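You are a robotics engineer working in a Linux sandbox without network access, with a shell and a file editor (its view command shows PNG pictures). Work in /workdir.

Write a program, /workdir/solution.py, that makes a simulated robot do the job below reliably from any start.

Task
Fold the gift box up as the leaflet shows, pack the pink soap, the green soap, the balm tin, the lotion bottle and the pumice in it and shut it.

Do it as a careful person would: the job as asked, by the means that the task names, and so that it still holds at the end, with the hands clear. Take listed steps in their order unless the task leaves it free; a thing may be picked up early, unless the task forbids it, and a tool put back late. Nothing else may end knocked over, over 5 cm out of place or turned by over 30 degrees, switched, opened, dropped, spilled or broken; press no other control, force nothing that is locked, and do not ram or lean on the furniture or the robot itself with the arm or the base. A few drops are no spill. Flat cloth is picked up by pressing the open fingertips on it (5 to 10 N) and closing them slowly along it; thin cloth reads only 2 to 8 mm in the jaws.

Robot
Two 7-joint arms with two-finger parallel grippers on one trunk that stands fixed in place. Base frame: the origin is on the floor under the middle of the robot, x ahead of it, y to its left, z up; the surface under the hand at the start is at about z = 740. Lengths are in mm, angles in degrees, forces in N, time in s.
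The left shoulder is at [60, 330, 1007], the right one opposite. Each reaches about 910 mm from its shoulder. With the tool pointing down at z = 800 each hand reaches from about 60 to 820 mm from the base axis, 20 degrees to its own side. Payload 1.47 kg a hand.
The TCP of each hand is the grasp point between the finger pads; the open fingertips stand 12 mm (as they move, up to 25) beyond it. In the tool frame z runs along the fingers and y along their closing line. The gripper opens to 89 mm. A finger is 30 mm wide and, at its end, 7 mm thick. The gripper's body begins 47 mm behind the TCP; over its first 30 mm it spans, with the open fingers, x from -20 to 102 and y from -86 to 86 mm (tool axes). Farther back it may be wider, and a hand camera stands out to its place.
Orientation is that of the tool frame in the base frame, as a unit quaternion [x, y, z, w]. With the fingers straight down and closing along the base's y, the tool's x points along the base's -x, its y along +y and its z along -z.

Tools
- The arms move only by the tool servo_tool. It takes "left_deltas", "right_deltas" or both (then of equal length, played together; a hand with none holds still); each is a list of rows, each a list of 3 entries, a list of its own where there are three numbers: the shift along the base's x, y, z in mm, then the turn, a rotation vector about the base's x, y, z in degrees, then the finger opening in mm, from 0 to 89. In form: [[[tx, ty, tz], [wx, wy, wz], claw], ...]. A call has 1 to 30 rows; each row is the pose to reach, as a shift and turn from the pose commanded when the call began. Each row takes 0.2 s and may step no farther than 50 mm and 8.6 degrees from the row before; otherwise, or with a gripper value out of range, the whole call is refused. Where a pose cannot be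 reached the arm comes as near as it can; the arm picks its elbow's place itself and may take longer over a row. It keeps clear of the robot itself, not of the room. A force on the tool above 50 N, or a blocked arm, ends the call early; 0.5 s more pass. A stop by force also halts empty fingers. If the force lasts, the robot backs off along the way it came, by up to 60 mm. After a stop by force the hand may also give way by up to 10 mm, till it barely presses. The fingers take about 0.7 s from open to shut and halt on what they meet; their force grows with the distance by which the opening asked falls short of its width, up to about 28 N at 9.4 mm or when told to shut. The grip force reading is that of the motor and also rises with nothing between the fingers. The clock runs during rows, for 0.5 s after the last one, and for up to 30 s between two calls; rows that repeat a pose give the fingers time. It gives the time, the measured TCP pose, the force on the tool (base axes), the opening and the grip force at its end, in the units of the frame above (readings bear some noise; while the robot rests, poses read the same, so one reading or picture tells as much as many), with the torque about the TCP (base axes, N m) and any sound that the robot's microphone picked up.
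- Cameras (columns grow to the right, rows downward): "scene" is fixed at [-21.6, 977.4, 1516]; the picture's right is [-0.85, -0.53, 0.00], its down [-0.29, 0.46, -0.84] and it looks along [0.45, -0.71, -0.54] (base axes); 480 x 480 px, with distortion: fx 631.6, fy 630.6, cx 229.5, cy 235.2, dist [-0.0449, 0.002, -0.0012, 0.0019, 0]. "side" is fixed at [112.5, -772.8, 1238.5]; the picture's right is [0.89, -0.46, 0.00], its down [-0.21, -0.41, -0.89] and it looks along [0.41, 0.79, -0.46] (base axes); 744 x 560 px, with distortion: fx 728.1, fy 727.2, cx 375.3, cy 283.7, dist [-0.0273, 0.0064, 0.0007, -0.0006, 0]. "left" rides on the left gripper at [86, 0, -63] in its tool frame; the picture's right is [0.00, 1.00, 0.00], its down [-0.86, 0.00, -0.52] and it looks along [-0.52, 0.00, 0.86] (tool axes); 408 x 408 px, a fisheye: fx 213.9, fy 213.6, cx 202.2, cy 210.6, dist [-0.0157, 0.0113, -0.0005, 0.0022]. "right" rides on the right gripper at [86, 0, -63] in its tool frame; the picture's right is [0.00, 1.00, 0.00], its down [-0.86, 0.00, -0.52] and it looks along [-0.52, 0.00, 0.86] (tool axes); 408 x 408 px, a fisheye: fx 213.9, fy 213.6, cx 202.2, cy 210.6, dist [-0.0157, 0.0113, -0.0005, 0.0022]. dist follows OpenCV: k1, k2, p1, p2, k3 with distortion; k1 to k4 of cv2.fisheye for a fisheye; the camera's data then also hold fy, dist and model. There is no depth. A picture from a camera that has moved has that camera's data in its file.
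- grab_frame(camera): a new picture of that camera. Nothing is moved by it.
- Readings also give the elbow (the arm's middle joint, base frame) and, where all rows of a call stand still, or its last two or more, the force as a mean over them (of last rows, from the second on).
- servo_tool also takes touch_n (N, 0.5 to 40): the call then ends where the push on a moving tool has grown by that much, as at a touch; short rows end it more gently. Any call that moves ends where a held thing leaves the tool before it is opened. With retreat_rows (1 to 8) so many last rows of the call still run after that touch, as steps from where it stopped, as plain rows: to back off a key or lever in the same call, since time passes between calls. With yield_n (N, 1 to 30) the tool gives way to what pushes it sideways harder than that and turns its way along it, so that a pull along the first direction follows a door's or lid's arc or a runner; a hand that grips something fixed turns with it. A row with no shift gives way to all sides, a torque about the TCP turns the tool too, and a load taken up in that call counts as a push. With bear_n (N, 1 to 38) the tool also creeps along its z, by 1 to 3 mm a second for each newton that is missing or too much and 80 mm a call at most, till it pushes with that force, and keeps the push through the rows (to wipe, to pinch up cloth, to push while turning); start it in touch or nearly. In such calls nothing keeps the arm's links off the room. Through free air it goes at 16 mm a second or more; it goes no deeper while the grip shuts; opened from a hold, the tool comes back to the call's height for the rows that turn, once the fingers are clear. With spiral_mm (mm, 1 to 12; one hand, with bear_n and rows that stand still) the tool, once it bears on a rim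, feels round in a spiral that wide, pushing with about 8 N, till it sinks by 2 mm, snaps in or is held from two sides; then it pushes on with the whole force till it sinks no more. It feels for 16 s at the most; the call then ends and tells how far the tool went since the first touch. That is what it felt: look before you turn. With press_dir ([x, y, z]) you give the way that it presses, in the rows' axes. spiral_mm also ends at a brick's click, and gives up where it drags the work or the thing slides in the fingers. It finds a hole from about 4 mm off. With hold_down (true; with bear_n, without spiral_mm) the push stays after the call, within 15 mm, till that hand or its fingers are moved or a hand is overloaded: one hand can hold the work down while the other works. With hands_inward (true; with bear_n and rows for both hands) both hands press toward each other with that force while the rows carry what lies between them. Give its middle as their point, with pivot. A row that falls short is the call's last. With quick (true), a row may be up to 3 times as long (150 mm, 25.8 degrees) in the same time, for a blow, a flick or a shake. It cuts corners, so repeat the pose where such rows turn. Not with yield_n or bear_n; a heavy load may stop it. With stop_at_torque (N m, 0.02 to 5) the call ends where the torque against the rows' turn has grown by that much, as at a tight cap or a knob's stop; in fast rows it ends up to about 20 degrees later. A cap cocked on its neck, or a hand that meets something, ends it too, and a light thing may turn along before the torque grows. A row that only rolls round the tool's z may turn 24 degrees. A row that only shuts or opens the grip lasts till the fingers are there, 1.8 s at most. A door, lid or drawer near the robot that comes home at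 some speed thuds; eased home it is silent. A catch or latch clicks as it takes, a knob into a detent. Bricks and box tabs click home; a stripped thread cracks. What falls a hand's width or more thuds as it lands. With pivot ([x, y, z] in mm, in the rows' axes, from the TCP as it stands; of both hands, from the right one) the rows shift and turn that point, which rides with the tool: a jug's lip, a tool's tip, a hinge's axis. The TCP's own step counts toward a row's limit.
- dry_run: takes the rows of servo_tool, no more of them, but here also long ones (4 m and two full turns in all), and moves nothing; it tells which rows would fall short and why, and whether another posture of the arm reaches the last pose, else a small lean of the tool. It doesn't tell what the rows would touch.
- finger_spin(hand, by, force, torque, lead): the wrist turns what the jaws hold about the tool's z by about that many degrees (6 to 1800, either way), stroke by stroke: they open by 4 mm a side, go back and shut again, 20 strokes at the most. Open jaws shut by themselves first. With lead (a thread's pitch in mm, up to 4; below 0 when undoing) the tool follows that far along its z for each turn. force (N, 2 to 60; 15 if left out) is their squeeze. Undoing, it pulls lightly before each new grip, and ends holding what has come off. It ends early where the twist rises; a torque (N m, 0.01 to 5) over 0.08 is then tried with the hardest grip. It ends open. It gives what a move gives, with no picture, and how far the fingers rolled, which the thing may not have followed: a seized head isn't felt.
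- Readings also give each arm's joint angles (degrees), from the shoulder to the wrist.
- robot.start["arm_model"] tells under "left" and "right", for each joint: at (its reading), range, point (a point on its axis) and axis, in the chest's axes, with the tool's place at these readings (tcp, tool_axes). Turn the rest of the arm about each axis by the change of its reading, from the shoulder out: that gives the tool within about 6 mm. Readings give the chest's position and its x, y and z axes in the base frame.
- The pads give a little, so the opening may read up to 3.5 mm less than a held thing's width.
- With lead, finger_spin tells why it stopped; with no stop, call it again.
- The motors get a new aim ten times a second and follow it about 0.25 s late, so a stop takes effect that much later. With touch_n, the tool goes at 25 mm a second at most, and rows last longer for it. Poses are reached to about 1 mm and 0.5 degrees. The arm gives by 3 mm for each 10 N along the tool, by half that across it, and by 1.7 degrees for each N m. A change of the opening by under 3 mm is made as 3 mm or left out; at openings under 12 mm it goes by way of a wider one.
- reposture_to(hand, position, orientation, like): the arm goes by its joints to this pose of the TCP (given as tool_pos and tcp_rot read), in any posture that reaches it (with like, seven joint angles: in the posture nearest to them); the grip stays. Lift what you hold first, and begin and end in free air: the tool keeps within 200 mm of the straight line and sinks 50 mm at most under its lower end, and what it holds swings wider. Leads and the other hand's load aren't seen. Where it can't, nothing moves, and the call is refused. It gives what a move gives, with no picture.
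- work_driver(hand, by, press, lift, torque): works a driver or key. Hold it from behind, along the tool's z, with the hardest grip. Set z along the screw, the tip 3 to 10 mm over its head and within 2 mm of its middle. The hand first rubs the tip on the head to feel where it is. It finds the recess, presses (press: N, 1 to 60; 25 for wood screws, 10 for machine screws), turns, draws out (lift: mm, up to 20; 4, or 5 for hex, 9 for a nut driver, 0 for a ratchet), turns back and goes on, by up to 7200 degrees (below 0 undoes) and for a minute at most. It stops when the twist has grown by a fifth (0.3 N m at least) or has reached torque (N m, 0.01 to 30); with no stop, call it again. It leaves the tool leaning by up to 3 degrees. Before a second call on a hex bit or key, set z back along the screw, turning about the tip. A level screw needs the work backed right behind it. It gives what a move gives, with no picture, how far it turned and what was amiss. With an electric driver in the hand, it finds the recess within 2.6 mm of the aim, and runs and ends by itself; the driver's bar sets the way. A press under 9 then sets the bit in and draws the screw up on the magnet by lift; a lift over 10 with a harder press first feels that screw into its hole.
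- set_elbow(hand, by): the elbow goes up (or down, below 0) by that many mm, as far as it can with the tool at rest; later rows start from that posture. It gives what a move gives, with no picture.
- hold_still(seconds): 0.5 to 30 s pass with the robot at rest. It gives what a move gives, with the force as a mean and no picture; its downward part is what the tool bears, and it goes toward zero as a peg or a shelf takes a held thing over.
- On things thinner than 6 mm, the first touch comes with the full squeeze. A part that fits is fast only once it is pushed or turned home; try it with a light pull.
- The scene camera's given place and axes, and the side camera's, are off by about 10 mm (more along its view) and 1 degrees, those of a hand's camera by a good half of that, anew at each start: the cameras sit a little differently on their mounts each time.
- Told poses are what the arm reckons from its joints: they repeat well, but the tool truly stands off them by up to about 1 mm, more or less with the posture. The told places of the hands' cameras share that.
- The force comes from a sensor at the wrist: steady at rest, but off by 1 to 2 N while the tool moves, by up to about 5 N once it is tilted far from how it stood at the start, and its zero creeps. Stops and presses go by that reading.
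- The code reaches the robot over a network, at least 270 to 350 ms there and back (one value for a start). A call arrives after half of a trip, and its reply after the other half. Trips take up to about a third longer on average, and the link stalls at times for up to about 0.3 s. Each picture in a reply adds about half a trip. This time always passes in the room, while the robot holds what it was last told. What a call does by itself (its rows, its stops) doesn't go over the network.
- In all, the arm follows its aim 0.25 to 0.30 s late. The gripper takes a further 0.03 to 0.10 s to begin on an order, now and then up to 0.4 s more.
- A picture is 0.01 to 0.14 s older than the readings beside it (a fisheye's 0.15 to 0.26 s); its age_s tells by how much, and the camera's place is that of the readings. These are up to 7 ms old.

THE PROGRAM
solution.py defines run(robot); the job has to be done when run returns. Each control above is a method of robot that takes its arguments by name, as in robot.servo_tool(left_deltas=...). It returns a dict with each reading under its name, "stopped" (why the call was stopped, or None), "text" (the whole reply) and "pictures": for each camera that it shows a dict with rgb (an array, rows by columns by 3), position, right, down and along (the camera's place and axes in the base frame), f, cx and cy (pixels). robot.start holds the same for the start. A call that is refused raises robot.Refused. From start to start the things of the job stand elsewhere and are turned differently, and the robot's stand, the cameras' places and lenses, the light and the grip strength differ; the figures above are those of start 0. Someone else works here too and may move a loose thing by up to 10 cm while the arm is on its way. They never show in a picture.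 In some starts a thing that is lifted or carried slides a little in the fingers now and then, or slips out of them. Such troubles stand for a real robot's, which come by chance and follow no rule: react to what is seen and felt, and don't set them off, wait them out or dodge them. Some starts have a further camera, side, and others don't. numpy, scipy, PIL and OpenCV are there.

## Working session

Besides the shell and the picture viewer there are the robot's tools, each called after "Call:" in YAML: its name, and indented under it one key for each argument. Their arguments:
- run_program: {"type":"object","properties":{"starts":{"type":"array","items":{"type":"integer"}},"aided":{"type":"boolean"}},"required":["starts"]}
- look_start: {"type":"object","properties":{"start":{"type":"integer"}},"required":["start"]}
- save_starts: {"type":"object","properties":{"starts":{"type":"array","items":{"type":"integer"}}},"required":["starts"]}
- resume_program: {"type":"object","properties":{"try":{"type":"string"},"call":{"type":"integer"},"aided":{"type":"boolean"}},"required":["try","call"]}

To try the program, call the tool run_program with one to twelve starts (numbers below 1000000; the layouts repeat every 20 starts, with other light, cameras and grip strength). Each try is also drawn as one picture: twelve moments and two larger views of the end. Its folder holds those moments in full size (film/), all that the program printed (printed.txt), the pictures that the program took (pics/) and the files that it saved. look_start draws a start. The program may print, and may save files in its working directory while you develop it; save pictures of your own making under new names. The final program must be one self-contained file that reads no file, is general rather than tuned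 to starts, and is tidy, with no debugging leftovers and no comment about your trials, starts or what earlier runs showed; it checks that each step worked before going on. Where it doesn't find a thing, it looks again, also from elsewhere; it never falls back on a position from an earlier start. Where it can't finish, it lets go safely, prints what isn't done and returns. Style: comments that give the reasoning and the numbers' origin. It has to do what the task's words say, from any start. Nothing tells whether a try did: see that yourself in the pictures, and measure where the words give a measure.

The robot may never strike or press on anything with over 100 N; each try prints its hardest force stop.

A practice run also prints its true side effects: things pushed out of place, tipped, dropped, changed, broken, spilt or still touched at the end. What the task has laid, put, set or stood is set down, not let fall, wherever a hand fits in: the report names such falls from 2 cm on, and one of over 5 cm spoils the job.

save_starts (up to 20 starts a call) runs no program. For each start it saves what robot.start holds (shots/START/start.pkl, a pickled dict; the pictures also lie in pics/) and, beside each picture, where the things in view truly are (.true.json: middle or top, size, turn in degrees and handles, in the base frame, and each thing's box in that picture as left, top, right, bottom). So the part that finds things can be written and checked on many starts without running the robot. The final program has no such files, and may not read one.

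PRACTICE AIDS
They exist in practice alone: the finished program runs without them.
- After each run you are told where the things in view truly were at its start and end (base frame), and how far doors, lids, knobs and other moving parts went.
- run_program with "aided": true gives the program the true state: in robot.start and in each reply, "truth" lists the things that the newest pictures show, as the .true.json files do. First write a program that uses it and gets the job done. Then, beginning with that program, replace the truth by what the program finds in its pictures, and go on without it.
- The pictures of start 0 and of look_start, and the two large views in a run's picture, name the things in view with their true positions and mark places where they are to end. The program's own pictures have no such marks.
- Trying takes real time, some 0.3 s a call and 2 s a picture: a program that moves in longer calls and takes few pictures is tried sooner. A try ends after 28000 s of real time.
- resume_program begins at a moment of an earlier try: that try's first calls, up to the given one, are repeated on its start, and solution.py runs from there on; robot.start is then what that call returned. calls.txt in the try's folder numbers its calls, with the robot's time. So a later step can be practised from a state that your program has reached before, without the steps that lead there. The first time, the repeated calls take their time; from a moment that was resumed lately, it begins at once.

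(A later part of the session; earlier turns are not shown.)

```bash
cd /workdir; cat src/40_steps.py
```

```text
# ---------------------------------------------------------------- the steps

HOVER = 115.0       # fingertips this high pass over the walls, and their camera takes in the whole box


class Stance(namedtuple("Stance", "hand x y z camera lean toward width", defaults=(0, 0, 0))):
    """A hand's pose in the box frame: its fingertips' place, its axes as in tool_axes, and its opening."""

    def at(self, box):
        axes = tool_axes(box.yaw + self.camera, self.lean, box.yaw + self.toward)
        return tip_pose(box.at(self.x, self.y, self.z), axes, self.width)


class Step:
    """One fold, or another piece of the job.

    stances:  the poses that it needs room for; the hand looks from above the first
    folds:    the angles at which it leaves its creases
    outcomes: the states, good and bad, that the pictures afterwards have to tell apart
    least:    the angle from which on the crease of the step's name counts as folded
    """

    def __init__(self, name, hand, stances, folds, least):
        self.name, self.hand, self.stances, self.folds, self.least = name, hand, stances, folds, least
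        self.outcomes = [{name: angle} for angle in range(0, 121, 8)]
        self.made = False

    def done(self, box):
        return self.made and box.folds[self.name] >= self.least


class Flap(Step):
    """Lift a panel by its cut edge, with the side of a fingertip, and fold it over to `final`."""

    def __init__(self, name, hand, crease, length, final, rest, least, push=(12, 16), dwell=0, lever=0.72):
        self.crease, self.out, self.length, self.lever = crease, PANELS[name][2], length, lever * length
        self.hand, self.final, self.push, self.dwell = hand, final, push, dwell
        stances = [self.finger(length + 7, 0), self.pressing(min(final, 140)), self.pressing(final)]
        super().__init__(name, hand, stances, {name: rest}, least)

    def finger(self, out, z):
        """The finger with its inner face `out` from the crease."""
        return Stance(self.hand, *(self.crease + (out + HALF_FINGER) * heading(self.out)[:2]), z, self.out)

    def pressing(self, angle):
        """The finger with its lower edge on the outer face of the panel, when that stands at `angle`."""
        return self.finger(self.lever * cosd(angle) + CARD / 2 * sind(angle),
                           self.lever * sind(angle) + CARD / 2 * (1 - cosd(angle)))

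    def raise_edge(self, rig, box):
        """Stand the panel upright, with the finger against its outer face."""
        first = box.folds[self.name] if box.folds[self.name] > 12 else 0
        for _ in range(3):
            if self.carry_edge(rig, box, first):
                return
            # Off the table, only the fingertip's corner carries the edge, and may lose it or stick on top of it.
            # The panel then rests at 26 to 38 degrees, where the finger gets well below its edge.
            rig.go(self.hand, self.finger(self.length + 7, self.length).at(box), step=10)
            first = 24
        raise Upset(f"the {self.name} does not stay on the finger")

    def carry_edge(self, rig, box, first):
        """Nothing fits under the card, so friction has to carry its edge: push on it and go along its arc."""
        hand, length, out, along = self.hand, self.length, box.toward(self.out), box.toward(self.out + 90)
        edge, z, zero = length * cosd(first), length * sind(first) - 6, rig.force(hand)
        rig.approach(hand, self.finger(length + 7, max(z, 9)).at(box))
        if not first:
            rig.shift(hand, -13 * UP, touch_n=2.5, step=2.5)
            z = rig.tip(hand)[2] - TABLE - 0.9           # which presses it on the table with 3 N
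            if abs(z) > 3:
                raise Upset(f"the finger did not meet the table beside the {self.name}")
        rig.go(hand, self.finger(edge + 6, z).at(box), self.finger(edge - 4, z).at(box), step=2.5)
        for _ in range(0 if first else 4):
            force = rig.force(hand) - zero
            missing = self.push[0] - force @ out + 0.5 * max(0, force[2])     # less the friction on the table
            if missing < 2:
                break
            rig.shift(hand, -out * min(4, missing / 2), step=2)
        # Up to about 50 degrees the edge cannot slide on the finger, and a level push would only jam it.
        start, angles = rig.aim[hand], [first] + [angle for angle in (4, 10, 18, 30, 45, 62) if angle > first]
        for low, high in zip(angles, angles[1:]):
            rig.go(hand, *[shifted(start, out * (length * cosd(angle) - edge) + UP * length * (sind(angle) - sind(first)))
                           for angle in np.linspace(low, high, 4)[1:]])
            force = rig.force(hand) - zero
            if not first and high < 45 and force @ out < self.push[0] / 4:
                raise Upset(f"the edge of the {self.name} slipped off the finger")
            # Keep up the push, and give way sideways; the arm's stiffness is about 2.5 and 5 N/mm there.
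            push = self.push[high >= 10] * cosd(high) if high < 45 else 0
            start = shifted(start, along * np.clip(force @ along / 5, -1, 1)
                            - out * np.clip((push - force @ out) / 2.5, -1.5, 3.5))
        # From here the finger slides down onto the panel's face, which then bears on it with 2 to 4 N.
        stuck = rig.go(hand, self.pressing(90).at(box), touch_n=14, step=5)
        force = rig.force(hand) - zero
        return not stuck and force @ out > 1.2 and force[2] < 8

    def work(self, job):
        rig, box = job.rig, job.box
        self.raise_edge(rig, box)
        arc = [self.pressing(angle).at(box) for angle in np.linspace(90, self.final, 1 + (self.final - 82) // 8)]
        rig.go(self.hand, *arc, step=7)
        if self.dwell:
            rig.wait(self.dwell)         # a crease that is held over sets farther
        rig.go(self.hand, *arc[::-1], self.finger(self.length + 7, self.lever).at(box), step=15)


class Ear(Step):
    """Sweep an ear of a raised side inward with a fingertip, round its upright crease."""

    def __init__(self, side, end, final, rest, least, dwell=0):
        self.hand, self.end, self.final, self.dwell = side, 1 if end == "back" else -1, final, dwell
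        name = f"{side} {end} ear"
        super().__init__(name, side, [self.finger(0, 30), self.finger(80), self.finger(115), self.finger(final)],
                         {name: rest}, least)

    def finger(self, angle, gap=0):
        """On the ear's outer face 34 mm from its crease: low, where a loose side gives least, and rising
        a little, which keeps the ear's corner off the floor."""
        off = HALF_FINGER + gap
        x = SIDE_X - 34 * sind(angle) + off * cosd(angle)
        y = self.end * (EAR_Y + 34 * cosd(angle) + off * sind(angle)) + CARD / 2
        return Stance(self.hand, SIGN[self.hand] * x, y, np.interp(angle, [30, 110], [8, 12]), 90 - 90 * SIGN[self.hand])

    def work(self, job):
        rig, box = job.rig, job.box
        first = np.clip(box.folds[self.name] - 35, 0, 45)
        rig.approach(self.hand, self.finger(first, 0 if first else 30).at(box))
        # An ear takes about 1 N.
        if rig.go(self.hand, *[self.finger(angle).at(box) for angle in np.linspace(first, self.final, 14)], touch_n=10):
            rig.go(self.hand, self.finger(45, 10).at(box), step=10)
            raise Upset(f"the {self.name} caught on something")
        if self.dwell:
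            rig.wait(self.dwell)
        rig.go(self.hand, *[self.finger(angle).at(box) for angle in np.linspace(self.final, 45, 9)], step=10)


class Upright(Step):
    """Folding its ears leaves a side leaning out by 5 degrees more; a push up to upright undoes that."""

    def __init__(self, side):
        self.beside = Stance(side, SIGN[side] * (SIDE_X + HALF_FINGER + 24), 0, 7, 90 - 90 * SIGN[side])
        super().__init__(side + " side", side, [self.beside], {}, 0)
        self.outcomes = []

    def work(self, job):
        rig, box = job.rig, job.box
        rig.approach(self.hand, self.beside.at(box))
        rig.shift(self.hand, -25 * SIGN[self.hand] * box.X, touch_n=6, step=4)
        rig.go(self.hand, self.beside.at(box), step=10)


class FrontWall(Flap):
    """Stand the front wall up, roll the inner wall over the ears and snap its tabs into the floor."""

    CREASED = {"wall top": 3, "inner wall": 58}
    SPRUNG = [{"front wall": 52, **CREASED}, {"front wall": 52, "wall top": 31, "inner wall": 72}]
    LOCKED = {"front wall": 89.5, "wall top": 80.5, "inner wall": 98.5, "left side": 89, "right side": 89,
              "left front ear": 89.6, "right front ear": 89.6}
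    # The fingertip's way (Y, z): over the wall, round the inner crease at 32 mm from it, then off the
    # inner wall's edge and after it into the corner.
    OVER = [(-91, 59), (-75, 64), (-55, 71), (-36, 62), (-22, 55)]
    DOWN = [(-22, 42), (-27, 31), (-31, 20), (-35, 10), (-40, 5), (-54, 4.5)]

    def __init__(self):
        # Of the strip's two inner creases, the one that yields first takes nearly all of a fold.  That has to
        # be the farther one, or the tabs drag on the floor; a hard push along the card picks it out.  The wall
        # is then lifted by the bend that this leaves, since the whole strip would buckle.
        self.inner = Flap("inner wall", "right", (0, INNER_Y), INNER_Y - INNER_EDGE, 135, 58, 40, push=(12, 25))
        super().__init__("front wall", "right", (0, -WALL_Y), -WALL_Y - INNER_Y + 0.4, 90, 89.5, 80, lever=0.62)
        self.ridge = Stance("left", -78, -70, 64, 90, 35, 180)
        self.stances = self.inner.stances + [self.rolling(-22, 55), self.ridge]
        self.folds = self.LOCKED
        flat = {"front wall": 0, "wall top": 0, "inner wall": 0}
        self.outcomes = [{**flat, **folds} for folds in ({}, self.CREASED, *self.SPRUNG, self.LOCKED)]

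    @staticmethod
    def rolling(y, z):
        return Stance("right", 25, y, z, -90)       # off the middle, which leaves room for the other hand

    def roll(self, job):
        rig, box = job.rig, job.box
        if box.folds["inner wall"] < self.inner.least:
            self.inner.work(job)
        rig.approach("right", self.finger(self.length + 35, 9).at(box))
        self.raise_edge(rig, box)
        rig.go("right", *[self.rolling(*place).at(box) for place in self.OVER], step=5)
        # It takes up to 20 N.  An ear that has been drawn inward blocks the way, and springs back when let go.
        if rig.go("right", *[self.rolling(*place).at(box) for place in self.DOWN], touch_n=30, step=3):
            raise Upset("the inner wall is blocked")

    def work(self, job):
        rig, box = job.rig, job.box
        rig.heard = ""
        if box.folds["front wall"] < self.least:
            self.roll(job)
        else:                                       # wedged just short of its slots
            rig.go("right", lifted(self.rolling(-25, 5).at(box), job.height()))
            rig.approach("right", self.rolling(-25, 5).at(box))
            rig.go("right", self.rolling(*self.DOWN[-1]).at(box), touch_n=20, step=3)
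        rig.bear("right", 15, -box.Y)
        # This finger now keeps the wall from springing back, and holds the box down in the other's stead.
        rig.bear("right", 20, -UP, rows=12, hold_down=True)
        rig.rise("left", 75)
        rig.holder = "right"
        rig.go("left", *[self.ridge._replace(**place).at(box) for place in (
            {"x": -85, "y": 40, "z": 85}, {"x": -85, "z": 85}, {})], step=25)
        rig.shift("left", -14 * UP, touch_n=3, step=3)
        for force in (12, 20, 30, 37):
            if rig.heard.count("click") < 2:
                rig.bear("left", force, -UP)
        rig.rise("left", 85)
        rig.rise("right", 0)
        rig.shift("right", 25 * box.Y + 10 * UP)
        if "click" not in rig.heard:
            raise Upset("the tabs did not click")


class BackWall(Step):
    """Take the lid by a wing and swing it up with the back wall.  That springs back to about 39 degrees."""

    def __init__(self):
        self.wide = Stance("right", WING_X + 8, 185, 16, 90, 8, 90, 70)
        super().__init__("back wall", "right", [self.wide, self.pinching(45), self.pinching(89)], {"back wall": 39}, 25)

    def pinching(self, angle):
        y, z = self.wide.y - WALL_Y, self.wide.z - CARD / 2
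        return Stance("right", WING_X, WALL_Y + y * cosd(angle) - z * sind(angle),
                      CARD / 2 + y * sind(angle) + z * cosd(angle), 90, self.wide.lean - angle, 90)

    def work(self, job):
        rig, box = job.rig, job.box
        rig.approach("right", self.wide.at(box))
        pinch = self.pinching(0).at(box)
        rig.go("right", *[pinch._replace(width=width) for width in (40, 20, 0)])
        rig.grip("right", 0)
        if not 1 < rig.read("right", "width") < 7:
            rig.grip("right", 70)
            raise Upset("the jaws missed the wing")
        rig.go("right", *[self.pinching(angle).at(box) for angle in np.linspace(0, 89, 20)], step=12)
        rig.wait(8)
        rig.go("right", *[self.pinching(angle).at(box) for angle in np.linspace(89, 45, 7)], step=12)
        free = shifted(rig.aim["right"], 8 * box.X)._replace(width=70)
        rig.go("right", free, free, free, free)
        rig.shift("right", -70 * free.axes[:, 2])


class Pack(Step):
    """Put the things into the box."""

    # Three in front and two behind, clear of where the wings and the flap will come down.  Each row fills from
    # its far end, so that a thing which slips out on its way in lands on the bare floor.
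    SLOTS = {name: Stance("right", x, y, CARD + 1, camera) for name, x, y, camera in (
        ("pink soap", -55, -26, -90), ("green soap", 0, -26, -90), ("balm tin", -48, 35, -90),
        ("lotion bottle", 34, 35, 180), ("pumice", 55, -24, -90))}
    OVER_WALL = 72.0        # the walls are 51 high, and a thing may slide down in the jaws

    def __init__(self):
        super().__init__("packing", "right", list(self.SLOTS.values()), {}, 0)
        self.outcomes = []

    def done(self, box):
        return self.made

    def work(self, job):
        tries = dict.fromkeys(self.SLOTS, 0)
        while True:
            inside = job.look_inside()
            # One that has come to lie elsewhere in the box is set right, unless that has failed already.
            missing = [name for name, slot in self.SLOTS.items() if name not in inside
                       or tries[name] < 3 and np.linalg.norm(inside[name][:2] - slot[1:3]) > 15]
            if not missing:
                return
            name = missing[0]
            tries[name] += 1
            if tries[name] > 7:
                raise Failed(f"the {name} could not be put into the box")
            try:
                self.put(job, name, self.take(job, name, wary=tries[name] < 3), stack=tries[name] > 3)
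            except Upset as upset:
                print("trying again:", upset)
                job.let_go()

    @staticmethod
    def take(job, name, wary):
        """Returns the pose in which the thing was taken."""
        rig, width = job.rig, LOOKS[name][1]
        thing, base, others = job.find(name)
        pose = job.grasp(thing, base, others)
        rig.travel("right", lifted(pose, max(base + 45, 54)), job.height())
        if wary:                                     # someone may have moved it meanwhile
            close = find_things(job.look("right"), thing.place, 40, base).get(name)
            if not close or np.linalg.norm(close.place - thing.place) > 9:
                raise Upset(f"the {name} is no longer where it was seen")
        if rig.go("right", pose, touch_n=5, step=5) and rig.tip("right")[2] > TABLE + base + 12:
            raise Upset(f"the fingers met something beside the {name}")
        rig.grip("right", width - 10)                # which gives the full squeeze
        if abs(rig.read("right", "width") - width) > 4:
            rig.grip("right", pose.width)
            raise Upset(f"the jaws missed the {name}")
        job.load = name
        return rig.aim["right"]

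    def put(self, job, name, taken, stack):
        rig, box = job.rig, job.box
        slot = self.SLOTS[name]._replace(width=taken.width)
        way = [lifted(slot.at(box), self.OVER_WALL)]
        if (abs(box.local(taken.tcp)[:2]) > [SIDE_X, WALL_Y]).any():
            # Low, so that it falls little should it slip out: to beside the box first, then over the wall.
            beside, low = slot._replace(x=SIDE_X + 75).at(box), BOARD_HEIGHT + THING_HEIGHT + 16
            way = [lifted(taken, low), lifted(beside, low), lifted(beside, self.OVER_WALL)] + way
        else:
            way = [lifted(taken, self.OVER_WALL)] + way
        if min(Arm("right", pose).distance(box.place()) for pose in rig.rows("right", way[:2])) < 3:
            way = [lifted(taken, job.height()), lifted(way[-1], job.height()), way[-1]]
        rig.go("right", way[0], step=15)
        rig.go("right", *way[1:], step=25)
        rig.go("right", shifted(slot.at(box), -3 * UP), touch_n=3, step=3)
        # Had it slid in the jaws, it may have come down on a wall or on another thing; there is room for the latter.
        if rig.tip("right")[2] > TABLE + (28 if stack else 17) and rig.holds("right"):
            rig.go("right", *way[::-1], lifted(taken, taken.tcp[2] - TABLE), step=25)
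            raise Upset(f"the {name} did not go down into its place")
        job.release()


class Shut(Step):
    """Squeeze the wings in from both sides, lead the lid down by them, and press it home."""

    def __init__(self):
        ends = [self.squeezing(hand, *angles, x=x) for hand in HANDS[::-1]
                for angles, x in (((39, 0), 136), ((70, 20), 91), ((90, 62), 125))]
        super().__init__("lid", "right", ends + [self.pressing(91)], {
            "back wall": 90, "lid": 90, "left wing": 88, "right wing": 88}, 80)
        self.outcomes = [{"back wall": wall, "lid": lid} for wall in range(30, 91, 10) for lid in range(0, 91, 10)]

    @staticmethod
    def squeezing(hand, wall, lid, x, above=26.0, drift=0.0):
        """A fingertip's inner edge at `x`, on the wing 100 mm from the lid's crease and `above` its face."""
        height = LID_Y - WALL_Y
        y = WALL_Y + height * cosd(wall) + 100 * cosd(wall + lid) - above * sind(wall + lid) - drift
        z = CARD / 2 + height * sind(wall) + 100 * sind(wall + lid) + above * cosd(wall + lid)
        outward = 90 - 90 * SIGN[hand]
        # Leaning out by 8 degrees, only the tip touches, and the lid can turn about it.
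        return Stance(hand, SIGN[hand] * (x + HALF_FINGER * cosd(8)), y, z - HALF_FINGER * sind(8), outward, 8, outward)

    @staticmethod
    def pressing(lid):
        """A finger on top of the lid, 116 mm from its crease, with the back wall upright."""
        return Stance("left", -10, WALL_Y - 116 * sind(lid) + HALF_FINGER + CARD / 2 * cosd(lid),
                      50 + 116 * cosd(lid) + CARD / 2 * sind(lid), 90)

    def lead_down(self, job):
        rig, box = job.rig, job.box
        wall, lid = box.folds["back wall"], box.folds["lid"]

        def both(places):
            rig.play({hand: [self.squeezing(hand, *place).at(box) for place in places] for hand in HANDS}, step=9)

        for hand in HANDS:
            beside = self.squeezing(hand, wall, lid, 136, 12).at(box)
            rig.travel(hand, lifted(beside, job.height() + 10), job.height())
            rig.elbow_out(hand)
            rig.approach(hand, beside)
        # In along the arc of the wings' edges, to 1 mm past upright.
        both([(wall, lid, WING_X + 39 * cosd(angle), 26 + 39 * (sind(angle) - 1)) for angle in (40, 50, 60, 70, 80, 88)]
             + [(wall, lid, WING_X - 1)])
        # The lid's crease is bent along with the wall's: with a straight lid, the wall's spring would drag the box.
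        bent = max(lid, 34)
        both([(*angles, WING_X - 1) for angles in np.linspace((wall, lid), (90, bent), 22)])
        # Drawing forward all the while keeps the wall upright, so that the wings clear the ears; the box slides along.
        draw = 20
        both([(90, angle, WING_X - 1, 26, draw * share ** 0.5)
              for angle, share in np.linspace((bent, 0), (62, 1), 14)])
        both([(90, 62, x, 26, draw) for x in (97, 125)])
        job.box = box.moved(*box.at(0, -draw)[:2], box.yaw).folded({**self.folds, "lid": 60})

    def work(self, job):
        rig = job.rig
        if job.box.folds["lid"] < 50:
            self.lead_down(job)
            job.inspect([self])
            if job.box.folds["lid"] < 50 or job.box.folds["back wall"] < 78:
                raise Upset("the wings did not go in")
        box = job.box
        rig.travel("left", self.pressing(42).at(box), job.height())
        rig.go("left", *[self.pressing(angle).at(box) for angle in np.linspace(42, 91, 12)], touch_n=12, step=6)
        if rig.tip("left")[2] > TABLE + 54:
            raise Upset("the lid does not go home")


class Group(namedtuple("Group", "holder force steps")):
    """Steps that are done under one hold: the holding finger's stance and how hard it presses."""


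def side_step(side, hand):
    # Folded to 144 degrees for 10 s, a side stays at 83.  Leaning out more, it would lift its ears above
    # the front wall; upright, it would let them scrape on the floor.
    return Flap(side + " side", hand, (SIGN[side] * SIDE_X, 0), SIDE_LENGTH, 144, 83, 70, dwell=10)


def floor_hold(hand, side, y=0, swing=0):
    """On the floor and leaning away from the side that is worked on."""
    away = 90 + 90 * SIGN[side] + swing
    return Stance(hand, -SIGN[side] * 30, y, CARD, away, 20, away)


def first_sides():
    """The flat blank cannot be slid, so one side has to be raised wherever it lies: all the ways to do that."""
    return [Group(floor_hold(OTHER[hand], side, y, swing), 28, [side_step(side, hand)])
            for swing in (0, 40, -40, 80, -80) for y in (0, 35, -35) for side in HANDS for hand in (side, OTHER[side])]


def later_groups(first):
    """The rest of the leaflet's steps, after the side named `first` is up."""
    second = OTHER[first]

    def ears(side):
        return [Ear(side, end, 155, 80, 55) for end in ("front", "back")] + [Upright(side)]

    def wing(side):
        # A wing has to stay springy, as the lid is led by it: folded no farther than upright, it rests at 44.
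        # The back ear is folded again now that the side stands firm, or the lid's wing would land on it.
        return [Flap(side + " wing", side, (SIGN[side] * WING_X, 205), WING_LENGTH - 1, 90, 44, 28, push=(11, 15)),
                Ear(side, "back", 158, 91, 55, dwell=2)]

    # The flap has to rest past upright to find its way in behind the front wall.
    flap = Flap("flap", "left", (0, FLAP_Y), FLAP_LENGTH + 0.5, 172, 99, 80, push=(13, 18), dwell=5)
    return [
        Group(floor_hold(first, second), 28, [side_step(second, second)] + ears(second)),
        Group(floor_hold(second, first), 24, ears(first)),
        Group(Stance("left", 0, 48, CARD, 118, 28, 118), 28, [FrontWall()]),
        Group(Stance("right", 40, 172, CARD, -40, 30, -22), 34, [flap] + wing("left")),
        Group(Stance("left", -20, 190, CARD, 180, 25, 180), 30, wing("right")),
        Group(floor_hold("left", "right", -10), 25, [BackWall()]),
        Group(None, 0, [Pack()]),
        Group(None, 0, [Shut()])]
```

```bash
cd /workdir; cat src/60_job.py; cat src/25_room.py
```

```text
# ---------------------------------------------------------------- the job

class Job:
    def __init__(self, robot):
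        self.robot, self.rig = robot, Rig(robot)
        self.mounts = {hand: np.zeros(7) for hand in HANDS}
        self.box = self.room = None
        self.locked = set()          # creases that cannot move any more
        self.seen = {}               # where each thing was last seen
        self.load = None             # the thing in the right hand
        self.groups = []             # what is left to do

    def look(self, hand):
        self.rig.go(hand, self.rig.aim[hand])        # pictures lag by up to 0.26 s, so rest a moment first
        return View(hand, self.robot.grab_frame(camera=hand)["pictures"][hand], self.mounts[hand])

    def height(self):
        """At which the fingertips can travel anywhere over the box."""
        return max(HOVER, self.box.place()[:, 2].max() - TABLE + 45)

    def calibrate(self, hand):
        """Find the flat blank, and fit the mount of this hand's camera to views of it from all round."""
        # From the blank's middle: x, y and the camera's side.  The right hand's second view takes in the things.
        places = {"left": [(-70, 0, 180), (-40, 110, 90), (40, 30, 0), (-20, 330, 90)],
                  "right": [(-40, -130, -90), (-30, -400, -90), (70, -160, 0), (-90, -110, 170)]}[hand]
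        for aside in (0, 120, -120):
            views, self.mounts[hand][:] = [], 0
            for x, y, camera in places:
                pose = Pose(self.box.at(0, 60, 270) + [x, y + (0 if views else aside), 0], tool_axes(camera), 89)
                while Arm(hand, pose).spare < 15:
                    pose = shifted(pose, 10 * unit(SHOULDER[hand] + [300, 0, 0] - pose.tcp))
                self.rig.travel(hand, pose, 200)
                views.append(self.look(hand))
                if len(views) == 1:
                    self.box = fit_box(views, search_box(views[0], self.box, 250, 180))
            self.box = fit_box(views, self.box, mount=self.mounts[hand], widths=(12, 8, 5, 3, 3))
            # Had someone moved the blank between two of the pictures, they would not agree.
            counts = np.array([agreement([view], self.box) for view in views])
            if (counts[:, 0] >= 0.6 * counts[:, 1]).all() and counts[:, 0].sum() > 200:
                self.rig.make_way(hand, 230)
                self.rig.straighten(hand)
                return views
        raise Failed("the flat box was not found")

    def survey(self):
        self.rig.jump("right", Pose(np.array([400.0, -330, 1020]), tool_axes(-90), 89))
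        self.box = Box(450, 170, -70)                # the middle of the search, where both hands reach well
        left, right = self.calibrate("left"), self.calibrate("right")
        self.room = self.rig.room = Room(left + right, self.box)
        for view in right[:2]:
            self.note(find_things(view, view.position, 350))

    def note(self, things):
        self.seen.update({name: thing.place for name, thing in things.items()
                          if thing.place[0] > self.room.edge and self.room.look_up(self.room.tall, thing.place) > 0})

    def locate(self, views, steps=()):
        """Fit the box to the views, after telling how these steps came out.  Returns whether it is there."""
        for wide in (False, True):
            box = search_box(views[-1], self.box, 130, 24) if wide else self.box
            if steps:
                box = fit_box(views, box, widths=(9, 5))
            for step in steps:
                if step.outcomes:
                    box = likeliest(views, box, step.outcomes)
            box = fit_box(views, box, {name: 5 for name, angle in box.folds.items() if angle > 5 and name not in self.locked})
            hits, due = agreement(views, box)
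            if hits > 30 and hits > (0.55 if wide else 0.68) * due:
                self.box = box
                return True
        return False

    def inspect(self, steps=()):
        """Let go, and look at the box from both sides."""
        rig = self.rig
        rig.come_up(self.height())
        for higher in (0, 90):
            views = []
            for hand in sorted(HANDS, key=lambda hand: -abs(rig.tip(hand)[1] - self.box.centre[1])):
                outward = -SIGN[hand] * 90
                tip = self.box.at(0, 40, max(170, self.height() + 10) + higher) + heading(outward) * (125 + higher)
                with contextlib.suppress(Upset):         # a view from short of the place will do
                    rig.travel(hand, tip_pose(tip, tool_axes(outward, 15, outward)), self.height())
                views.append(self.look(hand))
                with contextlib.suppress(Upset):
                    rig.straighten(hand)
            if self.locate(views, steps):
                return
        raise Failed("the box is not to be found any more")

    def make_room(self, groups):
        """Drag the box by a raised side to where the next steps can be done, unless they can be done here."""
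        rig = self.rig
        for _ in range(3):
            box, here = self.box, spare(groups[0], self.box, self.room)
            if here >= 0:
                return
            for least, goal in work_places(groups, box, self.room)[:60]:
                free, stance, way = drag_plan(box, goal, self.room)
                if least > here + 4 and free >= 0:
                    break
            else:
                return
            # The side leans outward; the jaws come down over the middle of the part that they take.
            side = "right side" if stance.x > 0 else "left side"
            wide = stance._replace(x=stance.x + math.copysign(30 * cosd(box.folds[side]), stance.x), width=44).at(box)
            rig.travel(stance.hand, lifted(wide, 60), self.height())
            if rig.spare_along(stance.hand, [stance.at(place) for place in way]) < 15:
                rig.make_way(OTHER[stance.hand], self.height())
            if not rig.go(stance.hand, wide, touch_n=5, step=5):
                rig.grip(stance.hand, 0)
                if 1 < rig.read(stance.hand, "width") < 7:
                    rig.go(stance.hand, *[shifted(stance.at(place), UP) for place in way[1:]], step=15, angle=4)
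                rig.grip(stance.hand, 34)
            self.box = way[-1]
            self.inspect()

    def hold(self, stance, force):
        """Press a fingertip on the card and leave it there.  Leaning, it touches with its edge."""
        rig, hand = self.rig, stance.hand
        pose = shifted(stance.at(self.box), UP * HALF_FINGER * sind(stance.lean))
        rig.travel(hand, lifted(pose, self.height() + 10), self.height())
        rig.elbow_out(hand)
        rig.approach(hand, lifted(pose, 62))
        if not rig.go(hand, shifted(pose, 9 * UP), touch_n=5, step=5):
            rig.go(hand, shifted(pose, -9 * UP), touch_n=3, step=3)
        if abs(rig.read(hand, "tool_pos")[2] - pose.tcp[2]) > 6:
            raise Upset("the holding finger did not come down on the card")
        rig.bear(hand, force, -UP, hold_down=True, yield_n=1)
        rig.holder = hand

    def carry_out(self, group):
        rig = self.rig
        if group.holder:
            self.hold(group.holder, group.force)
        for step in group.steps:
            if step.done(self.box):
                continue
            if group.holder:
                # Seen from right above the spot, the camera's remaining errors matter least.
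                rig.travel(step.hand, lifted(step.stances[0].at(self.box), self.height()), self.height())
                if not self.locate([self.look(step.hand)]) or np.linalg.norm(
                        self.box.local(rig.tip(rig.holder))[:2] - group.holder[1:3]) > 12:
                    raise Upset("the box is not under the holding finger as planned")
            step.work(self)
            step.made, self.box = True, self.box.folded(step.folds)

    def finish(self, choices, later=()):
        """Do one of these groups, the one with the most room, until the pictures show all its steps done."""
        for _ in range(6):
            if len(choices) > 1:
                group = max(choices, key=lambda group: min(20, *spares(group, self.box, self.room)))
            else:
                group = choices[0]
            steps = [step for step in group.steps if not step.done(self.box)]
            try:
                if len(choices) == 1:
                    self.make_room([group, *later])
                self.carry_out(group)
            except Upset as upset:
                print("trying again:", upset)
                self.let_go()
            self.inspect(steps)
            if all(step.done(self.box) for step in group.steps):
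                return group
        raise Failed("gave up at the " + next(step.name for step in group.steps if not step.done(self.box)))

    def release(self):
        """Open the jaws just enough to clear the thing, and come up."""
        self.rig.grip("right", LOOKS[self.load][1] + 6)
        self.load = None
        self.rig.rise("right", 70)

    def let_go(self):
        """After an upset: set down what the hand still carries, and open jaws that hold the card."""
        rig = self.rig
        for hand in HANDS:
            rig.take_over(hand)
        if self.load:
            self.seen[self.load] = rig.tip("right")
            if rig.holds("right"):
                rig.shift("right", UP * (TABLE - rig.tip("right")[2]), touch_n=3, step=3)
            self.release()
        for hand in HANDS:
            if rig.holds(hand):
                rig.grip(hand, 34)

    def ground(self, place):
        """The height of what a thing at this place lies on."""
        return BOARD_HEIGHT if self.room.look_up(self.room.low, place) < 0 else CARD / 2

    def find(self, name):
        """Look for a thing from right above: where it was last seen, else wherever the right hand can see.

        Returns the thing, the height of its ground and the places of the others near it.
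        """
        rig, edge = self.rig, self.room.edge
        for spot in [None, (edge + 230, -200), self.box.at(100, 0)[:2], (edge + 130, -400), (edge + 350, -330)]:
            if spot is not None:
                rig.travel("right", self.overhead(np.array([*spot, TABLE]), 260), self.height())
                view = self.look("right")
                self.note(find_things(view, view.position, 350))
            for _ in range(2):
                if name not in self.seen:
                    break
                place = self.seen.pop(name)
                rig.travel("right", self.overhead(place, self.height()), self.height())
                things = find_things(self.look("right"), place, 170, self.ground(place))
                self.note(things)
                thing = things.pop(name, None)
                if thing and np.linalg.norm(thing.place[:2] - place[:2]) < 35:
                    return thing, self.ground(thing.place), [other.place for other in things.values()]
        raise Failed(f"the {name} was not found")

    def overhead(self, place, height):
        """A pose of the right hand with its camera over `place`, from the side that suits the arm best."""
        poses = [tip_pose(np.array([*(place - 70 * heading(camera))[:2], TABLE + height]), tool_axes(camera), 89)
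                 for camera in range(-180, 180, 30)]
        arms = [Arm("right", pose) for pose in poses]
        return max(zip(poses, arms), key=lambda pair: min(arm_spare(pair[1], self.room), 30) - abs(pair[1].roll - 60) / 20)[0]

    def grasp(self, thing, base, others):
        """The pose in which to take a thing across its width, with the fingertips 3 mm above its ground."""
        length, width = LOOKS[thing.name][:2]
        cameras = range(0, 360, 15) if length == width else (thing.yaw, thing.yaw + 180)
        card = self.box.place()
        card = card[card[:, 2] > TABLE + 10]

        def merit(pose):
            arm = Arm("right", pose)
            fingers = [pose.tcp[:2] + way * (pose.width / 2 + 4) * pose.axes[:2, 1] for way in (-1, 1)]
            beside = min((np.linalg.norm(finger - other[:2]) - 28 for finger in fingers for other in others), default=20)
            room = min(10, arm.spare, 2 * (160 - abs(arm.roll)), beside, arm.distance(card) + 12)
            return room - abs(arm.roll - 60) / 50 + pose.width / 10

        tip = np.array([*thing.place[:2], TABLE + base + 3])
        return max((tip_pose(tip, tool_axes(camera), width + play) for camera in cameras for play in (24, 16, 8)), key=merit)

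    def look_inside(self):
        """The things that lie in the box, with their places in its frame."""
        for _ in range(2):
            self.rig.travel("right", Stance("right", 20, 30, 140, -90, 8, -45, 89).at(self.box), 140)
            view, before = self.look("right"), self.box
            if not self.locate([view]) or np.linalg.norm(self.box.centre - before.centre) > 8:
                self.box = before
                self.inspect()
            else:
                break
        things = find_things(view, self.box.centre, 130, CARD)
        self.note(things)
        places = {name: self.box.local(thing.place) for name, thing in things.items()}
        return {name: place for name, place in places.items() if (abs(place[:2]) < [SIDE_X - 15, WALL_Y - 15]).all()}

    def run(self):
        self.survey()
        self.go_on()

    def go_on(self):
        if not self.groups:
            self.groups = later_groups(self.finish(first_sides()).steps[0].name.split()[0])
        while self.groups:
            group = self.finish(self.groups[:1], self.groups[1:])
            if isinstance(group.steps[0], FrontWall):
                self.box, self.locked = self.box.folded(FrontWall.LOCKED), set(FrontWall.LOCKED)
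            self.groups.pop(0)

    def give_up(self, reason):
        left = dict.fromkeys(step.name for group in self.groups for step in group.steps if not step.done(self.box))
        print(f"not done: {', '.join(left) or 'folding, packing and shutting the box'} ({reason})")
        for move in (self.let_go, lambda: self.rig.come_up(200)):
            with contextlib.suppress(Failed, Upset, self.robot.Refused):
                move()


def run(robot):
    job = Job(robot)
    try:
        job.run()
    except (Failed, Upset, robot.Refused) as error:
        job.give_up(error)
# ---------------------------------------------------------------- seeing the table and the things

def disc(cells):
    return cv2.getStructuringElement(cv2.MORPH_ELLIPSE, (cells, cells))


class Room:
    """What is around the box: the table's front edge, the low board with the things, the tall leaflet."""

    def __init__(self, views, box):
        self.plan = plan = Plan((480, 100), 620, 3.0)
        x, y = plan.points[:, 0, 0], plan.points[0, :, 1]
        seen = wood = white = 0
        steps = []
        for view in views:
            tones, clear = plan.of(view, view.tones()), plan.of(view, view.clear) > 0.99
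            seen = seen + clear
            wood = wood + (clear & woody(tones))
            white = white + (clear & ~woody(tones) & (tones[..., 2] > -0.1))
            # The robot stands square to the table, so its edge is a step of colour all along one row.  The
            # floor may be wood too; steps are therefore weighed against those that the grain makes.
            step = np.roll(tones, 1, axis=0) - np.roll(tones, -1, axis=0)
            grain = step[clear & woody(tones) & (tones[..., 1] < 0.15) & (x > box.centre[0] - 60)[:, None]]
            grain = grain[np.linalg.norm(grain, axis=1) < 0.2]
            if len(grain) > 500:
                step = np.linalg.norm(step @ np.linalg.cholesky(np.linalg.inv(np.cov(grain.T))), axis=2)
                usable = (plan.of(view, view.inside.astype(np.float32)) > 0.99) & (abs(y - box.centre[1]) < 350)
                usable &= (usable.sum(axis=1) > 100)[:, None]
                steps.append(np.ma.median(np.ma.masked_array(step, ~usable), axis=1))
        steps = np.ma.median(np.ma.array(steps), axis=0).filled(np.inf)
        grain = np.percentile(steps[(x > box.centre[0] - 60) & (x < box.centre[0] + 200)], 90)
        self.edge = x[(x < box.centre[0] - 60) & (steps > 1.7 * grain)].max(initial=150)

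        free = ((2 * wood >= seen) & (seen > 0)).astype(np.uint8)
        free[x < self.edge + 10] = 1                      # the blank may hang over the edge
        free = cv2.morphologyEx(free, cv2.MORPH_CLOSE, disc(3))
        free = cv2.morphologyEx(free, cv2.MORPH_OPEN, disc(9))
        sheet = cv2.morphologyEx((2 * white > seen).astype(np.uint8), cv2.MORPH_CLOSE, disc(5))
        sheet[x < box.centre[0] + 150] = 0
        _, labels, stats, _ = cv2.connectedComponentsWithStats(sheet)
        large = stats[labels, cv2.CC_STAT_AREA] * plan.step ** 2 > 6000     # more than any of the things
        tall = np.maximum.accumulate(sheet * large, axis=0).astype(np.uint8)
        self.low, self.tall = self.distances(free * (1 - tall)), self.distances(1 - tall)

    def distances(self, free):
        """How far each cell is from what is not free; below 0 inside of that."""
        inner, outer = (cv2.distanceTransform(mask, cv2.DIST_L2, 5) for mask in (1 - free, free))
        return np.minimum(outer - inner, 200) * self.plan.step

    def look_up(self, field, points):
        cells = np.round((points[..., :2] - self.plan.points[0, 0, :2]) / self.plan.step).astype(int)
        cells = np.clip(cells, 0, len(field) - 1)
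        return field[cells[..., 0], cells[..., 1]]

    def clearance(self, points):
        """From the things on their board, which reach 30 mm up, and the leaflet, which leans back by 28 degrees."""
        height = points[..., 2] - TABLE
        low = np.hypot(np.maximum(self.look_up(self.low, points), 0), np.maximum(height - 30, 0))
        return np.minimum(low, self.look_up(self.tall, points) * cosd(28) + height * sind(28))


# Each thing's top as it shows in rectified pictures: length, width, the power of the superellipse that it is,
# and its redness and yellowness as in View.tones.  Of the lotion it is the white body, without the dark cap.
LOOKS = {"pink soap": (56, 38, 10, 0.04, -0.26), "green soap": (56, 38, 10, -0.25, -0.09),
         "balm tin": (44, 44, 2, -0.17, -0.28), "lotion bottle": (59, 32, 10, -0.13, -0.23),
         "pumice": (60, 37, 2.8, -0.13, -0.24)}
THING_HEIGHT, BOARD_HEIGHT = 20.0, 9.0
SURE = 0.7          # things in plain view score over 0.75; the board's corners and the leaflet's drawings under 0.6
Thing = namedtuple("Thing", "name score place yaw")


def match_outline(slopes, name, cells, yaws):
    """For each middle (row + column * 1j) and yaw, the share of a thing's outline that lies on inward slopes."""
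    length, width, power = LOOKS[name][:3]
    ray = np.exp(2j * np.pi * np.arange(40) / 40)
    points = (length * ray.real + 1j * width * ray.imag) / 2 / (abs(ray.real) ** power + abs(ray.imag) ** power) ** (1 / power)
    inward = 1j * (np.roll(points, -1) - np.roll(points, 1))
    turns = np.exp(1j * np.radians(yaws))[:, None]
    places = cells[:, None, None] + turns * points
    found = sample(slopes, np.stack([places.imag, places.real], axis=-1))
    weights = turns * inward / abs(inward).sum()
    return (found[..., 0] * weights.real + found[..., 1] * weights.imag).sum(axis=2)


def find_things(view, centre, reach, base=BOARD_HEIGHT):
    """The likeliest place of each thing within `reach` of `centre`, if it lies `base` above the table."""
    plan = Plan(centre, reach + 40, 1.0, base + THING_HEIGHT - 1)
    tones = plan.of(view, view.tones())
    # The tops are brighter than the bluish board, and warmer, which still shows in the hand's shadow.  Wood and
    # card are given the board's value, so that a thing which lies on them stands out as well.
    hidden = plan.of(view, view.inside.astype(np.float32)) < 0.5
    bright = np.maximum(tones[..., 2], -0.8) + 3 * np.clip(tones[..., 0] + tones[..., 1] + 0.44, 0, 0.15)
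    bright[woody(tones) | hidden] = -0.6
    slopes = np.dstack(np.gradient(cv2.GaussianBlur(bright, None, 1.3)))
    slopes /= np.hypot(np.linalg.norm(slopes, axis=2), 0.05)[..., None]      # faint edges count nearly in full
    slopes[cv2.dilate(hidden.astype(np.uint8), disc(9)) > 0] = 0
    raised = cv2.blur(bright, (24, 24)) - cv2.blur(bright, (70, 70))
    colours = cv2.blur(tones[..., :2], (24, 24))
    colours[..., 0] = np.clip(colours[..., 0], -0.28, 0.06)      # in a shadow, the soaps' colours deepen
    rows, columns = 3 * np.argwhere(np.linalg.norm(plan.points[::3, ::3, :2] - centre[:2], axis=2) < reach).T
    matches = []
    for name in LOOKS:
        # The light shifts a thing's colour by up to 0.07.
        tinge = 4 * np.maximum(np.linalg.norm(colours[rows, columns] - LOOKS[name][3:], axis=1) - 0.07, 0)
        tried = np.argsort(tinge - raised[rows, columns])[:min(1000, (tinge < 0.4).sum())]
        if not len(tried):
            continue
        cells, yaws = rows[tried] + 1j * columns[tried], np.arange(0, 180, 9)
        scores = match_outline(slopes, name, cells, yaws) - tinge[tried, None]
        for _ in range(3):
            i, j = np.unravel_index(scores.argmax(), scores.shape)
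            near = cells[i] + (np.arange(-3, 4)[:, None] + 1j * np.arange(-3, 4)).ravel() * 0.7
            turns = yaws[j] + np.arange(-8, 9, 1.6)
            fine = match_outline(slopes, name, near, turns) - tinge[tried[i]]
            k, m = np.unravel_index(fine.argmax(), fine.shape)
            matches.append(Thing(name, fine.max(), plan.points[0, 0] + [near[k].real, near[k].imag, 0], turns[m]))
            scores[abs(cells - cells[i]) < 10] = -1
    found = {}
    for thing in sorted(matches, key=lambda thing: -thing.score):
        if thing.score > SURE and all(thing.name != other.name and np.linalg.norm(thing.place - other.place) > 22
                                      for other in found.values()):
            found[thing.name] = thing
    return found
```

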